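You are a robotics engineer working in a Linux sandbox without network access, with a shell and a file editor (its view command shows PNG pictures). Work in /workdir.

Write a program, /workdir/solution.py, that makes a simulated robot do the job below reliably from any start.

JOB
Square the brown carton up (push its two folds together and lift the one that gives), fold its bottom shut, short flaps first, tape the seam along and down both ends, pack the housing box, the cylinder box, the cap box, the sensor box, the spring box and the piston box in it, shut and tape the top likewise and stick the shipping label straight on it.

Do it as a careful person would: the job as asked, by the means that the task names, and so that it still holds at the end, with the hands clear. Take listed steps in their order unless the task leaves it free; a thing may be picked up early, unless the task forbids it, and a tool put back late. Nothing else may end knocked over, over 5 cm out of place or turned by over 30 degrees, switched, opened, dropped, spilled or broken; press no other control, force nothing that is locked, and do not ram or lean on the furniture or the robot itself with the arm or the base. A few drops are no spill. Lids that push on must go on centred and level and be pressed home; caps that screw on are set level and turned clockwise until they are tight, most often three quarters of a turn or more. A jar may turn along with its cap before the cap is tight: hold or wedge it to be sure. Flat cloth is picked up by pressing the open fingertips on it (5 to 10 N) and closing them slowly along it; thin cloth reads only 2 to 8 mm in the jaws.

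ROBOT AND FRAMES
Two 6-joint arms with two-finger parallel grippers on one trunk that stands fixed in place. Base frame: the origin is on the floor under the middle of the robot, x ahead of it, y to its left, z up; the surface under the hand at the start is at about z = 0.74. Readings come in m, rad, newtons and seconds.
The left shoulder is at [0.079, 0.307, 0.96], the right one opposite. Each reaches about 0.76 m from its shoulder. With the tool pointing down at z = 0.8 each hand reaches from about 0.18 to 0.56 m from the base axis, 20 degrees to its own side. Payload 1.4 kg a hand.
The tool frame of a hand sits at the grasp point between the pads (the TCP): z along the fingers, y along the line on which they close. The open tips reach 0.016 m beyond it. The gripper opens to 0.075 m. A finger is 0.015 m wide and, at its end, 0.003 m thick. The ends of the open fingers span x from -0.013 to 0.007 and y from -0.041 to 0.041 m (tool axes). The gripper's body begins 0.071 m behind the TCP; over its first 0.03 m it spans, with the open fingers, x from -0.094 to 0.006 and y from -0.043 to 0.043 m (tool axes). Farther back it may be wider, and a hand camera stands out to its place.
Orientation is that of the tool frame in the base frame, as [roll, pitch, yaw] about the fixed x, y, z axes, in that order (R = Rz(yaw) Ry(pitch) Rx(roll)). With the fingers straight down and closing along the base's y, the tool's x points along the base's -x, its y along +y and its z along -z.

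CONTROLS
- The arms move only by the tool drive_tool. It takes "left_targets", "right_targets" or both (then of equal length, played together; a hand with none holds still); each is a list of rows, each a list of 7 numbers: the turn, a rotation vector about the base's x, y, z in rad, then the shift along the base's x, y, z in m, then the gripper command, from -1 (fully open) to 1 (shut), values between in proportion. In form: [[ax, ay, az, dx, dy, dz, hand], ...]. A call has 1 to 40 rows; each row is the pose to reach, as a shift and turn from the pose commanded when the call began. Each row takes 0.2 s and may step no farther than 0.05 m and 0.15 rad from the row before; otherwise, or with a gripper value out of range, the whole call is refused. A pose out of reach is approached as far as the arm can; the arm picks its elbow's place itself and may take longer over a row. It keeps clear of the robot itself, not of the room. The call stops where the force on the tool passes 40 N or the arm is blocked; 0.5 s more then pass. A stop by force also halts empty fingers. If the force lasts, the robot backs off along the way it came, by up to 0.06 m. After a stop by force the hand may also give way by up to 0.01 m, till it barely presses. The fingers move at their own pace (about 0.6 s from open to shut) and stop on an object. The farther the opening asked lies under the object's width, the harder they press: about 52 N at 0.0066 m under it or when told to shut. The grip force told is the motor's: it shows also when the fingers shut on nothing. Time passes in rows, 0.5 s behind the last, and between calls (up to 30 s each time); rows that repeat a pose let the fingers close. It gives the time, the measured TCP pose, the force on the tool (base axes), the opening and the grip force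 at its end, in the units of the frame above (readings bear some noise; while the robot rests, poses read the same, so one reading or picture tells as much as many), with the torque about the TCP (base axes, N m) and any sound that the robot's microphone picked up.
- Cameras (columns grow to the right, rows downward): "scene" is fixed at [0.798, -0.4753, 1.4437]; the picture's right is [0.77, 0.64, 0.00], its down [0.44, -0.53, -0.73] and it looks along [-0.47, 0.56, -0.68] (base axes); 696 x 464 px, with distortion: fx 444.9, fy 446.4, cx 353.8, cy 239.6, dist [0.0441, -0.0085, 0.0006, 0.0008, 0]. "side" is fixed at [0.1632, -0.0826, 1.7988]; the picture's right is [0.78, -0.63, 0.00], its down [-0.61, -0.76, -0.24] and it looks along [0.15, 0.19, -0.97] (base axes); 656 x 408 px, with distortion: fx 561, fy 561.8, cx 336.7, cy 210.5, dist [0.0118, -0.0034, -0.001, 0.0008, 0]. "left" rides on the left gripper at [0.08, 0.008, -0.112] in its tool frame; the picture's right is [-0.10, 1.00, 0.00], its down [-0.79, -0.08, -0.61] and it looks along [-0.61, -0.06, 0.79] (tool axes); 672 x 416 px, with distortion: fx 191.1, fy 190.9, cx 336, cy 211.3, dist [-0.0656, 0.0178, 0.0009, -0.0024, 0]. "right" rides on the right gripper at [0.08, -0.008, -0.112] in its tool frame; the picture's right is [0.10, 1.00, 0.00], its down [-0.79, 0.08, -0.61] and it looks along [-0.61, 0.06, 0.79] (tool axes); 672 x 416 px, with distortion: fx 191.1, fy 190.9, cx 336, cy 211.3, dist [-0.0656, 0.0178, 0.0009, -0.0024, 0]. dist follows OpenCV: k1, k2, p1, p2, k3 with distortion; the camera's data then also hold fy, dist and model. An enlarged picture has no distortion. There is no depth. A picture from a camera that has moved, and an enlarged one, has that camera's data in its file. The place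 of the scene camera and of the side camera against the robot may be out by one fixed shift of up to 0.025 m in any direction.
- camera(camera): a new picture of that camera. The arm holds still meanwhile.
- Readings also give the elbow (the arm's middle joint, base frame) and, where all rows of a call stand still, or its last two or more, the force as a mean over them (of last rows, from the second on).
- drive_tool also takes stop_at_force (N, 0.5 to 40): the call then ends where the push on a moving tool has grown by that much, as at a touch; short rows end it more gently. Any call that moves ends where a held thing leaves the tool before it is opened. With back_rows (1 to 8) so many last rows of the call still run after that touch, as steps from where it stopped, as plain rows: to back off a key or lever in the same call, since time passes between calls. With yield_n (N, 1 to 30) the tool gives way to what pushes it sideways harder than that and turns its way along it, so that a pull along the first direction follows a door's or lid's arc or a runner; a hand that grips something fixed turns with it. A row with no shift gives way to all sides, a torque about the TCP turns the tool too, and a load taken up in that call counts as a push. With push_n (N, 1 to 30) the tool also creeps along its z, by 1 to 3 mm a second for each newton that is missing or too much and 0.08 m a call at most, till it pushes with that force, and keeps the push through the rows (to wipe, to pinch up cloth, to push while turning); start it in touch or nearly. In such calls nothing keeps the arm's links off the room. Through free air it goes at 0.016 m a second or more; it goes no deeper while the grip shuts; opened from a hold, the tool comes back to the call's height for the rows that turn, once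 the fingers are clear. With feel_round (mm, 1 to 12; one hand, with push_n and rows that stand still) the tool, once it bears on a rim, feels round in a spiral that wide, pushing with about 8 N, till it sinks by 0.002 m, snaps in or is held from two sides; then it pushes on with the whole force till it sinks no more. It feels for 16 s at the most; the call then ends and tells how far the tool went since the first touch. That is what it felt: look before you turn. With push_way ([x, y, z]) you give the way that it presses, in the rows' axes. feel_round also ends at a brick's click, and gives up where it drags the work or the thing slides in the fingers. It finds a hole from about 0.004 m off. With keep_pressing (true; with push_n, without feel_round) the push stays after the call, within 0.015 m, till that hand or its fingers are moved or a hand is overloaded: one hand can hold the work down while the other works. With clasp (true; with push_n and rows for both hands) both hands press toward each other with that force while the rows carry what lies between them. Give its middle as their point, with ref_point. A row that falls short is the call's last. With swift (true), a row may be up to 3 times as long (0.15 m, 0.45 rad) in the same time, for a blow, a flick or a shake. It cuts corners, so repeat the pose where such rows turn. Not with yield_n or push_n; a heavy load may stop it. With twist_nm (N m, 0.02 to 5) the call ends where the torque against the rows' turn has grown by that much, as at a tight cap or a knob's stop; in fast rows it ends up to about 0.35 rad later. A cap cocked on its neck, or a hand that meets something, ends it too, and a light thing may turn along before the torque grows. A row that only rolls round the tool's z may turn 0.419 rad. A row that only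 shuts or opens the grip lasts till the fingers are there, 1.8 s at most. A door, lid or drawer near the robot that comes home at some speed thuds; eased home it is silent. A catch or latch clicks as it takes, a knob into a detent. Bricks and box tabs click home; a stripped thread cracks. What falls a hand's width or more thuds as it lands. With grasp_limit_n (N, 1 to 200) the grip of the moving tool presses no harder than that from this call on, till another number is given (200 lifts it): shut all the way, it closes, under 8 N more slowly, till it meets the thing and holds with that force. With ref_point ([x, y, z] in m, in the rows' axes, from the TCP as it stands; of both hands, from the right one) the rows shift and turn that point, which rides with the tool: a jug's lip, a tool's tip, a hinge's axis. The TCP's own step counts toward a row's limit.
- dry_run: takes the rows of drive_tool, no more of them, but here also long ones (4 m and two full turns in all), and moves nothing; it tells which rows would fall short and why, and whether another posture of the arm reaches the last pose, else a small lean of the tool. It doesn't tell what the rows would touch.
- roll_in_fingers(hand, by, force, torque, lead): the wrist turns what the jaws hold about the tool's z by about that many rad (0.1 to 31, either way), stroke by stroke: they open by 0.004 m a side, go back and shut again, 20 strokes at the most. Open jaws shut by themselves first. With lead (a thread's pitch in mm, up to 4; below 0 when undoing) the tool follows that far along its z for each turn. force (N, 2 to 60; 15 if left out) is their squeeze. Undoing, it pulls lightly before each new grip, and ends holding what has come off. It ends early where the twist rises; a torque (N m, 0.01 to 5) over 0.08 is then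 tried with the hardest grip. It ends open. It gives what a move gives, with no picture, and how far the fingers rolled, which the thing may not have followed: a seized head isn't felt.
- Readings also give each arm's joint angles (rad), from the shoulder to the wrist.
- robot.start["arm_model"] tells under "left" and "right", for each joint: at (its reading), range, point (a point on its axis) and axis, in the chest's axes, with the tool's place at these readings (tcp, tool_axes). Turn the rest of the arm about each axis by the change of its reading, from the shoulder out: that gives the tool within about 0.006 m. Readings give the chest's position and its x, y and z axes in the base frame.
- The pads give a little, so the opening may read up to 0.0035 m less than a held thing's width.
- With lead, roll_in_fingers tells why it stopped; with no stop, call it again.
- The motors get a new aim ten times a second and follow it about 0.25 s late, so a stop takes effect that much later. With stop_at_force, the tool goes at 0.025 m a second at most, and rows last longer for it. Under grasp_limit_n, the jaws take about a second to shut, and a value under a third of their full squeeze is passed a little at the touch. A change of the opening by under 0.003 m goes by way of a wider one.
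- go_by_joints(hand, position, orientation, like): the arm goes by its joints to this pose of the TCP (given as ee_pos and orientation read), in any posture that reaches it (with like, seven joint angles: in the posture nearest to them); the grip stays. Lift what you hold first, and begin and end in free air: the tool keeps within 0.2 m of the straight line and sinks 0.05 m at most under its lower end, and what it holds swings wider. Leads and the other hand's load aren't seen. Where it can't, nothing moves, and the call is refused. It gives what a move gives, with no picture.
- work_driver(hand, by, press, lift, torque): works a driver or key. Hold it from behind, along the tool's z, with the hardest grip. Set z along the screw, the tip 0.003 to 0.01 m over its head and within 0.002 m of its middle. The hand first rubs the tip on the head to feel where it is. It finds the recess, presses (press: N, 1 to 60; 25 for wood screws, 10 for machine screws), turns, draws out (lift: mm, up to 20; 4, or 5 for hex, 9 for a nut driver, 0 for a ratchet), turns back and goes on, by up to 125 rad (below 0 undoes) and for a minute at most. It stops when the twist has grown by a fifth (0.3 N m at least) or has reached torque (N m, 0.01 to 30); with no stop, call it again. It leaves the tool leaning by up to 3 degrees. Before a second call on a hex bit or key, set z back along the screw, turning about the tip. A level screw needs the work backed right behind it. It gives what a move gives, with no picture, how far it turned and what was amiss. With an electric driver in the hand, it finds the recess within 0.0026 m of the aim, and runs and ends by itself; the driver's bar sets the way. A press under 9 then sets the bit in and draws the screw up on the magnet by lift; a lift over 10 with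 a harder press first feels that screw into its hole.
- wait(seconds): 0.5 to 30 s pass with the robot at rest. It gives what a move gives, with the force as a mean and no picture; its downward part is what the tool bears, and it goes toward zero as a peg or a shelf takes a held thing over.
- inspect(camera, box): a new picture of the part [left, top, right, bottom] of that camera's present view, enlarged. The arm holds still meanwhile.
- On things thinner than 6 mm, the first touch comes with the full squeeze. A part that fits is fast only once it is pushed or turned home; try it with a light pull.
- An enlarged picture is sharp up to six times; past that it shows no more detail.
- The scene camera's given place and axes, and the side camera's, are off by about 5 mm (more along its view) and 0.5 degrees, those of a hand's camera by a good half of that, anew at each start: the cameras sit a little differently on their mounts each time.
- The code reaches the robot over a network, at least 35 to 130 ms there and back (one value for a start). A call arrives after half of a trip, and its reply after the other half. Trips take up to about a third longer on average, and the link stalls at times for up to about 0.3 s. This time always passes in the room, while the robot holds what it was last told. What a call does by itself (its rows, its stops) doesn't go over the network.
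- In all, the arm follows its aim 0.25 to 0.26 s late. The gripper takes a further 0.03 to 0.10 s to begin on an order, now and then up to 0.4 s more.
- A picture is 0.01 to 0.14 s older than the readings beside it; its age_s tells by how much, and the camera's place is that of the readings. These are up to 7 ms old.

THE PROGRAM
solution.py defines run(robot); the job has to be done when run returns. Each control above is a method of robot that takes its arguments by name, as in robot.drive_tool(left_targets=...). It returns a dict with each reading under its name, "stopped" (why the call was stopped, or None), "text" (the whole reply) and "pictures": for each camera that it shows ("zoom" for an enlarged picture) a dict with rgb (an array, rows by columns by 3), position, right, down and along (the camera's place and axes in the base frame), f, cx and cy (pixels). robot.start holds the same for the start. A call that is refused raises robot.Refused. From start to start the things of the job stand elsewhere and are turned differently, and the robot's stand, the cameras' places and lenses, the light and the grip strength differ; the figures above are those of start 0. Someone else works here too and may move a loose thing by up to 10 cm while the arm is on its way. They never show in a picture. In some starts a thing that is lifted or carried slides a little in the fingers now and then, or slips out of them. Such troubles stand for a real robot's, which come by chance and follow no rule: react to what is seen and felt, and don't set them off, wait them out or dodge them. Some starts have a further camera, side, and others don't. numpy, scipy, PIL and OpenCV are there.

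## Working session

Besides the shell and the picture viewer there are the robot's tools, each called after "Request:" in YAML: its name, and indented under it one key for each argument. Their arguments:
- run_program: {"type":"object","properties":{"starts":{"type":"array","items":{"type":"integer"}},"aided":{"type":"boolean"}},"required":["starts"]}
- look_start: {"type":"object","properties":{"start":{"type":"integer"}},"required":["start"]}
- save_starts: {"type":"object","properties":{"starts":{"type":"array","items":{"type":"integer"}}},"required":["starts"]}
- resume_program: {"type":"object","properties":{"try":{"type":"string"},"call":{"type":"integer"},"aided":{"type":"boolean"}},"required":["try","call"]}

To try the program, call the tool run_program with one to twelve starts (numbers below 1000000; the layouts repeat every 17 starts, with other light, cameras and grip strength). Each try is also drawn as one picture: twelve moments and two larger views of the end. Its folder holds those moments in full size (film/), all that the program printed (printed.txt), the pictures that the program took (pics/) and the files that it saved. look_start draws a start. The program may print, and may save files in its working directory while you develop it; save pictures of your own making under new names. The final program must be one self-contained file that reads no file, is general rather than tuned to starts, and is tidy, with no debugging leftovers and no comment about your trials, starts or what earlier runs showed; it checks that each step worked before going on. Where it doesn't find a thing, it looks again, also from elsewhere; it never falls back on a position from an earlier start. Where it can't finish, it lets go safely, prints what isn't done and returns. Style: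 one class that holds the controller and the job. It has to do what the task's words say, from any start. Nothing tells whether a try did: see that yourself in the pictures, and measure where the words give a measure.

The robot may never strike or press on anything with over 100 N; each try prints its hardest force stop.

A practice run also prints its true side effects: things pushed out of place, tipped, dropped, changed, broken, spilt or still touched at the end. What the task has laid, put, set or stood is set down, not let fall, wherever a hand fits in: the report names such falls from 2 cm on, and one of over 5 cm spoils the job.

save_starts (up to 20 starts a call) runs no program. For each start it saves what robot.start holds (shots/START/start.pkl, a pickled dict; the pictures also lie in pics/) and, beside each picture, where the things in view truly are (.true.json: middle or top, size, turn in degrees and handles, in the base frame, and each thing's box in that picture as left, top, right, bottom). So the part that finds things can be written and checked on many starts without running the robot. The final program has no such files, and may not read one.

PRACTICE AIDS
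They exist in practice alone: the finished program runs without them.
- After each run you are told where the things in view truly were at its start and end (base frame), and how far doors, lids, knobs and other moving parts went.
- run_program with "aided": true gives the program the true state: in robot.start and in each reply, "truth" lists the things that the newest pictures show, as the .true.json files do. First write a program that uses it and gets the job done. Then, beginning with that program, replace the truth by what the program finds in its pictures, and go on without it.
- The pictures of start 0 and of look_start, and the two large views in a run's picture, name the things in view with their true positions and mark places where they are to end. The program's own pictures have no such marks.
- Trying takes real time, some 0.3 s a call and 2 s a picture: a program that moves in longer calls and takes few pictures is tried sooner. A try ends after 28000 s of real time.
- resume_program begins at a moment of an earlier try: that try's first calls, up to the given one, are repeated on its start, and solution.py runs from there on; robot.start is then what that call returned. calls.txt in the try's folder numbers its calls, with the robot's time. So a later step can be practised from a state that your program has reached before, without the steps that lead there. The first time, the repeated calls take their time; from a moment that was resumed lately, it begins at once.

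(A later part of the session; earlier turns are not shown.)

```bash
cd /workdir; ls; wc -l src/*.py dev.py
```

```text
__pycache__
dev.py
job.py
lib.py
pics
runs
shots
solution.py
src
start0
tools
v
   100 src/a_geom.py
   105 src/b_arm.py
   431 src/c_vision.py
   107 src/d_aims.py
   364 src/e_moves.py
   349 src/f_core.py
   113 src/g_survey.py
   230 src/h_carton.py
   137 dev.py
  1936 total
```

```bash
cd /workdir; cat src/f_core.py
```

```text
class Packer:
    """Controls the robot and does the job."""

    def __init__(self, robot):
        self.robot = robot
        self.readings = robot.start
        self.heard = []
        self.cameras = {name: picture for name, picture in robot.start["pictures"].items() if name != "zoom"}
        self.errors = {name: np.zeros(18 if name in HANDS else 6) for name in self.cameras}
        self.casts = {}
        self.places = {}
        self.carton = None
        self.room = self.table = np.full(FLOOR.shape[:2], 1, np.float32)
        self.sent = {hand: self.read_pose(hand) for hand in HANDS}
        self.aims = {hand: Aim(*self.sent[hand], WIDE) for hand in HANDS}
        self.unsure = set()
        self.drag = {hand: np.zeros(6) for hand in HANDS}

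    # ------------------------------------------------------------ readings

    def call(self, control, **arguments):
        reply = getattr(self.robot, control)(**arguments)
        if "left_ee_pos" in reply:
            self.readings = reply
        self.heard += re.findall(r"heard: (.*)", reply["text"])
        return reply

    def read_pose(self, hand):
        return (vec(*self.readings[hand + "_ee_pos"]),
                Rotation.from_euler("xyz", self.readings[hand + "_orientation"]).as_matrix())

    def opening(self, hand):
        return self.readings[hand + "_opening"]

    def true_pose(self, hand, read=None, errors=None):
        """Where the tool truly is when its pose reads so."""
        errors = self.errors[hand] if errors is None else errors
        arm = chain(hand, joints_for(hand, *(read or self.read_pose(hand)))[0] + errors[:6])
        tilt, pivot = from_rotvec(errors[15:18]), vec(0.4, 0, TABLE)
        return pivot + errors[12:15] + tilt @ (arm.tcp - pivot), tilt @ arm.rot

    def joints(self, hand, aim):
        """The joint angles, as they would read, that put the tool truly at the aim, and their room."""
        errors = self.errors[hand]
        tilt, pivot = from_rotvec(-errors[15:18]), vec(0.4, 0, TABLE)
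        joints, room = joints_for(hand, pivot + tilt @ (aim.pos - errors[12:15] - pivot), tilt @ aim.rot)
        joints -= errors[:6]
        return joints, min(joint_room(joints), room + 0.1)

    def aim_at(self, hand, joints):
        return Aim(*self.true_pose(hand, chain(hand, vec(*joints))[:2]), self.aims[hand].opening,
                   load=self.aims[hand].load)

    # ------------------------------------------------------------ moving

    def loaded(self, hand, aim):
        """The joint angles to ask for, so that the soft joints bear the load and exert the aim's force."""
        joints = np.clip(self.joints(hand, aim)[0], *JOINT_RANGE.T)
        arm = chain(hand, joints)
        torques = arm.axes @ aim.torque
        for force, point in ((aim.force, aim.at), (aim.load.weight * Z, aim.load.centre)):
            torques += np.cross(arm.axes, arm.tcp + arm.rot @ point - arm.points) @ force
        return joints + torques / JOINT_STIFFNESS

    def command(self, hand, aim, drag):
        joints = self.loaded(hand, aim) + drag
        return chain(hand, np.clip(joints, JOINT_RANGE[:, 0] + 0.02, JOINT_RANGE[:, 1] - 0.02))[:2]

    def move(self, *steps):
        """Takes the hands through the steps, in as few calls as may be."""
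        paths = {hand: [self.aims[hand]] for step in steps for hand in aims_of(step)}
        for index, step in enumerate(steps):
            ends = {hand: (path[-1], getattr(step, hand) or path[-1]) for hand, path in paths.items()}
            count = max(self.rows_between(hand, *ends[hand], step.pace) for hand in paths)
            for hand, (start, end) in ends.items():
                paths[hand] += [blend(start, end, row / count) for row in range(1, count + 1)] + [end] * step.hold
            if step.grips or step.exact or index == len(steps) - 1:
                for first in range(1, len(paths[hand]), 40):
                    self.drive({hand: path[first:first + 40] for hand, path in paths.items()})
                if step.exact:
                    self.settle(step)
                paths = {hand: [self.aims[hand]] for hand in paths}
            for hand in aims_of(step) if step.grips else ():
                if not max(step.grips - 0.006, 0.0004) < self.opening(hand) < step.grips + 0.005:
                    raise RuntimeError(f"the {hand} hand does not hold what it should")

    def settle(self, step):
        """Nudges the hands till they are at their aims, but for the way in which they press."""
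        for _ in range(3):
            nudged = {}
            for hand, aim in aims_of(step).items():
                pos, rot = self.true_pose(hand)
                miss = aim.pos - pos + (aim.rot - rot) @ aim.at
                miss -= unit(aim.force) * (miss @ unit(aim.force))
                if np.linalg.norm(miss) > 0.002:
                    nudge = np.clip(0.8 * miss, -0.012, 0.012)
                    nudged[hand] = [aim._replace(pos=self.aims[hand].pos + share * nudge) for share in (0.4, 0.8, 1)]
            if not nudged:
                return
            self.drive(nudged)

    def rows_between(self, hand, start, end, pace):
        (pos0, rot0), (pos1, rot1) = (self.command(hand, aim, 0) for aim in (start, end))
        return int(max(np.linalg.norm(pos1 - pos0) / pace, np.linalg.norm(to_rotvec(rot1 @ rot0.T)) / 0.12)) + 1

    def rows_for(self, hand, path):
        """The rows that take a hand along a path, leading each joint by what its friction holds it back."""
        (sent_pos, sent_rot), before, rows = self.sent[hand], self.joints(hand, self.aims[hand])[0], [np.zeros(7)]
        for aim in path:
            joints, last = self.joints(hand, aim)[0], from_rotvec(rows[-1][:3])
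            self.drag[hand], before = np.clip(self.drag[hand] + 2 * (joints - before), -JOINT_DRAG, JOINT_DRAG), joints
            pos, rot = self.command(hand, aim, self.drag[hand])
            turned = from_rotvec(at_most(to_rotvec(rot @ sent_rot.T @ last.T), 0.145)) @ last
            moved = rows[-1][3:6] + at_most(pos - sent_pos - rows[-1][3:6], 0.049)
            rows.append(np.r_[to_rotvec(turned), moved, 1 - 2 * aim.opening / WIDE])
        return np.array(rows)

    def drive(self, paths):
        """Sends the hands along paths of equal length, going on past rows that fall only a little short."""
        rows = {hand: self.rows_for(hand, path) for hand, path in paths.items()}
        reply = self.call("drive_tool", **{hand + "_targets": rows[hand][1:].tolist() for hand in paths})
        if reply["stopped"]:
            for hand in HANDS:
                self.sent[hand] = self.read_pose(hand)
                self.aims[hand] = Aim(*self.true_pose(hand), self.aims[hand].opening, load=self.aims[hand].load)
            self.unsure = set(HANDS)
            raise RuntimeError(reply["stopped"])
        shorts = {hand: (int(row), float(metres), float(radians)) for hand, row, metres, radians in re.findall(
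            r"(left|right) hand out of reach.*?row (\d+).*?short by (\S+) m and (\S+) rad", reply["text"])}
        done = min([row for row, _, _ in shorts.values()] + [len(path) for path in paths.values()])
        for hand, path in paths.items():
            (before, row), (_, metres, radians) = rows[hand][done - 1:done + 1], shorts.get(hand, ZERO)
            self.sent[hand] = (self.sent[hand][0] + row[3:6] + at_most((before - row)[3:6], metres),
                               from_rotvec(row[:3] + at_most((before - row)[:3], radians)) @ self.sent[hand][1])
            self.aims[hand] = path[done - 1]
        self.unsure |= set(shorts)
        for hand, (_, metres, radians) in shorts.items():
            if metres > 0.03 or radians > 0.14:
                raise RuntimeError(f"the {hand} hand cannot reach where it should")
        if any(path[done:] for path in paths.values()):
            self.drive({hand: path[done:] for hand, path in paths.items()})

    def body(self, hand, aim):
        balls, arm = hand_balls(round(aim.opening, 3)), chain(hand, self.loaded(hand, aim))
        links = link_balls(arm)
        return Body(np.vstack([placed(np.vstack([balls, aim.load.balls]), aim.pos, aim.rot), links[-2:]]),
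                    placed(balls, arm.tcp, arm.rot), links[:-2])

    def clearance(self, own, other, solids):
        """The room to spare between one arm's body and the other's, the stand, walls and solids."""
        real = np.vstack([own.hand, own.links])
        least = min(gap(np.vstack([own.hand, own.told, own.links[-3:] + (0, 0, 0, 0.014)]), STAND) - 0.015,
                    gap(real, solids), (on_floor(self.room, real) - real[:, 3]).min())
        if other:
            least = min(least, apart(real, np.vstack([other.hand, other.links])) - 0.01,
                        apart(own.links, np.vstack(other[1:])) - 0.05, apart(own.told, other.links) - 0.05)
        return least

    def obstacles(self, without=()):
        """The parts of all things that stand on the table."""
        parts = [TABLE_TOP] + (self.carton.parts() if self.carton and "carton" not in without else [])
        for name, place in self.places.items():
            if name not in without and name != "carton":
                parts += THINGS[name].model(*place)
        return parts

    def travel(self, hand, goal):
        """Takes a hand through free air to an aim, round whatever is in the way."""
        solids, other = planes(self.obstacles()), self.body(OTHER[hand], self.aims[OTHER[hand]])
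        first, last = (np.clip(self.joints(hand, aim)[0], *JOINT_RANGE.T) for aim in (self.aims[hand], goal))

        def on_the_way(joints):
            return self.aim_at(hand, joints)._replace(opening=goal.opening)

        def spare(joints):
            return self.clearance(self.body(hand, on_the_way(joints)), other, solids)

        def between(stops):
            return np.vstack([np.linspace(a, b, int(np.abs((b - a) * JOINT_LEVER).sum() / 0.04) + 2)[1:]
                              for a, b in zip(stops, stops[1:])])

        ends = [(joints, min(spare(joints), 0.02) - 0.003) for joints in (first, last)]
        chance = np.random.default_rng(0)
        detours = [[np.clip(first + share * (last - first) + chance.normal(0, size, 6) / np.sqrt(JOINT_LEVER),
                            JOINT_RANGE[:, 0] + 0.05, JOINT_RANGE[:, 1] - 0.05) for share in shares]
                   for size in np.linspace(0.05, 0.4, 250) for shares in ((0.5,), (0.1, 0.9))]
        best = (-np.inf, None)
        for stops in [[]] + detours:
            path, worst = between([first, *stops, last]), 0
            for joints in chance.permutation(path):
                wanted = min(0.02, *(end + 0.1 * np.abs((joints - at) * JOINT_LEVER).sum() for at, end in ends))
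                worst = min(worst, spare(joints) - wanted)
                if worst < best[0]:
                    break
            else:
                best = (worst, path)
            if best[0] >= 0:
                break
        if best[0] < -0.022:
            raise RuntimeError(f"there is no free way for the {hand} hand")
        self.move(*(Step(**{hand: aim}, pace=0.04) for aim in [*map(on_the_way, best[1][:-1]), goal]))

    def park(self, *hands):
        for hand in hands:
            if np.abs(self.joints(hand, self.aims[hand])[0] - PARKED).max() > 0.02:
                self.travel(hand, self.aim_at(hand, PARKED))
            if hand in self.unsure:
                self.unsure.remove(hand)
                self.call("go_by_joints", hand=hand, position=self.sent[hand][0].tolist(),
                          orientation=Rotation.from_matrix(self.sent[hand][1]).as_euler("xyz").tolist(),
                          like=list(self.readings[hand + "_joint angles"]))

    # ------------------------------------------------------------ planning

    def busy(self, hand):
        """Whether a hand presses on something or carries it."""
        return self.aims[hand].force.any() or len(self.aims[hand].load.balls) > 0

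    def margins(self, steps, solids):
        """For each aim of the steps, the room to spare in the joints and round the arm, in metres."""
        margins, bodies = [], {hand: self.body(hand, self.aims[hand]) for hand in HANDS if self.busy(hand)}
        for step in steps:
            bodies.update({hand: self.body(hand, aim) for hand, aim in aims_of(step).items()})
            for hand, aim in aims_of(step).items():
                (joints, room), told = self.joints(hand, aim), self.loaded(hand, aim)
                room = min(room - 0.1, joint_room(told), 2 * (JOINT_GIVE - np.abs(told - joints).max()))
                margins += [0.1 * room, self.clearance(bodies[hand], bodies.get(OTHER[hand]), solids)]
        return margins

    def footing(self, rim, solids, site):
        """The room to spare round a carton's rim at a site, and between its foot and the table's edge."""
        balls = placed(rim, vec(*site[:2], 0), turn(Z, site[2]))
        return [gap(balls, solids), on_floor(self.room, balls).min() - 0.02,
                on_floor(self.table, 0.75 * balls[:, :2] + 0.25 * site[:2]).min()]

    def plan(self, recipes, site, without=("carton",), roaming=None, reserved=()):
        """Chooses the recipes' arguments, and a site for a `roaming` carton, so that most room is left."""
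        solids = planes(self.obstacles(without))
        footing = partial(self.footing, roaming and rim_balls(roaming), planes([*self.obstacles(without), *reserved]))
        sites = [(0.15, site[0], 0.65), (-0.4, site[1], 0.4), (-160, site[2], 30)] if roaming else []
        low, best, high = np.reshape(sum((list(recipe.choices) for recipe in recipes), sites), (-1, 3)).T
        liked = 1 + np.clip((best - low) / (high - low), 0.02, 0.98)

        @lru_cache(None)
        def judge(index, place, choice):
            steps = recipes[index].steps(*choice)
            return steps, self.margins(at_site(place, steps), solids)

        def outcome(shares):
            values = iter(low + (shares - 1) * (high - low))
            place = vec(*islice(values, 3)) if roaming else site
            judged = [judge(index, tuple(place), tuple(islice(values, len(recipe.choices))))
                      for index, recipe in enumerate(recipes)]
            margins = sum((margins for _, margins in judged), footing(place) * 4 if roaming else [])
            lack = np.maximum(1 - np.array(margins) / EASE, 0)
            return Plan(min(margins), place, [steps for steps, _ in judged],
                        np.r_[lack * (1 + np.minimum(lack, 3)), 0.7 * (shares - liked)])

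        def cost(shares):
            return np.linalg.norm(outcome(shares).costs)

        if len(liked) == 0 or cost(liked) == 0:
            return outcome(liked)
        chance, starts = np.random.default_rng(0), [liked]
        for _ in range(6000 if roaming else 12):
            shares = np.clip(liked + chance.normal(0.1, 0.15, len(liked)), 1.02, 1.98)
            shares[:len(sites)] = chance.uniform(1, 2, len(sites))
            if len(starts) < 120 and (not roaming or min(footing(low + (shares - 1) * (high - low))) > 0):
                starts.append(shares)
        ends = []
        for shares in sorted(starts, key=cost)[:5 if roaming else 2]:
            ends.append(optimize.least_squares(lambda x: outcome(x).costs, shares, bounds=(1, 2), diff_step=0.002,
                                               x_scale=0.03, ftol=0.003, max_nfev=25).x)
            if cost(ends[-1]) < 1:
                break
        return outcome(min(ends, key=cost))

    # ------------------------------------------------------------ looking

    def camera_pose(self, view, errors):
        pos, rot = view["given"]
        if view["camera"] not in HANDS:
            return pos + errors[:3], from_rotvec(errors[3:]) @ rot
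        (read_pos, read_rot), (true_pos, true_rot) = view["read"], self.true_pose(view["camera"], view["read"], errors)
        return (true_pos + true_rot @ (read_rot.T @ (pos - read_pos) + errors[6:9]),
                true_rot @ from_rotvec(errors[9:12]) @ read_rot.T @ rot)

    def optics(self, camera, picture):
        view = {"camera": camera, "read": camera in HANDS and self.read_pose(camera), "maps": {},
                "given": (vec(*picture["position"]), frame(vec(*picture["along"]), x=vec(*picture["right"]))),
                "focal": vec(picture["f"], picture.get("fy", picture["f"])), "middle": vec(picture["cx"], picture["cy"]),
                "dist": vec(*picture.get("dist", np.zeros(5)))}
        view["pose"] = self.camera_pose(view, self.errors[camera])
        return view

    def develop(self, camera, picture):
        """A picture with its optics, its colours freed of the cast, and a mask of the robot's arms."""
        view = self.optics(camera, picture)
        view["rgb"] = cv2.GaussianBlur(np.asarray(picture["rgb"], np.float32), (0, 0), 0.7)
        logs = np.log(view["rgb"] + 4)
        tone = np.dstack([logs[..., 0] - logs[..., 1], logs[..., 2] - logs[..., 1], logs.mean(2)])
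        if camera not in self.casts:
            self.casts[camera] = colour_cast(view, tone)
        view["tone"] = tone - self.casts[camera]
        height, width = tone.shape[:2]
        grid = np.stack(np.meshgrid(np.arange(2, width, 4), np.arange(2, height, 4)), -1)
        ways, hidden = rays(view, grid), False
        for hand in HANDS:
            balls = np.vstack(self.body(hand, Aim(*self.true_pose(hand), self.opening(hand)))[::2])
            offsets, radii = balls[:, :3] - view["pose"][0], balls[:, 3] + (0.003 if hand == camera else 0.01)
            tangents = (offsets ** 2).sum(1) - radii ** 2
            hidden |= (ways @ offsets[tangents > 0.003].T > np.sqrt(tangents[tangents > 0.003])).any(1)
        if view["pose"][0][0] < 0.2:
            hidden |= first_hits(view["pose"][0], ways, [BEAM])[1] == 0
        view["free"] = cv2.resize(1 - hidden.reshape(grid.shape[:2]).astype(np.float32), (width, height))
        return view

    def look(self, camera):
        return self.develop(camera, self.call("camera", camera=camera)["pictures"][camera])

    def watch(self, point, radius):
        """Enlarged views of a place from the fixed cameras."""
        views = []
        for camera in sorted(set(self.cameras) - set(HANDS)):
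            optics = self.optics(camera, self.cameras[camera])
            half = radius * optics["focal"] / np.linalg.norm(point - optics["pose"][0])
            size = np.shape(self.cameras[camera]["rgb"])[1::-1]
            box = np.clip(project(optics, point) + [-half, half], 0, size).astype(int)
            if (box[1] - box[0] > 0.8 * half).all():
                views.append(self.develop(camera, self.call("inspect", camera=camera, box=box.ravel().tolist())["pictures"]["zoom"]))
        return views

    def find(self, name, views, region, least=0.45):
        """Seeks a thing within a region of FLOOR and gives its place, or None."""
        thing, others = THINGS[name], self.obstacles([name, "board"])
        best, merit = None, 0
        for middle in patches(mosaic(views, thing.colour, thing.height) * region, thing.width, region, thing.patches):
            near = best_views(views, vec(*middle, TABLE + thing.height), 0.02 + 0.7 * thing.width, 5)
            for view in near[:3]:
                rough = search([view], thing.model, middle, 0.015 + thing.width / 3, thing.yaws, others[1:],
                               0.004 + thing.width / 30)
                for _, *guess in rough[rough[:, 0] > max(merit, 0.15)][:2]:
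                    place, _, share = fit([view], lambda x: thing.model(*x), guess, PLACE_DOUBT,
                                          (0.012, 0.007, 0.004), others[1:])
                    if share > least and gap(np.array([[*place[:2], TABLE + 0.02, 0.015]]), planes(others)) > 0:
                        support = share * np.mean([search([each], thing.model, place[:2], 0.008, place[2:], others[1:],
                                                          0.004)[0, 0] for each in near])
                        best, merit = (place, support) if support > merit else (best, merit)
        return best
```

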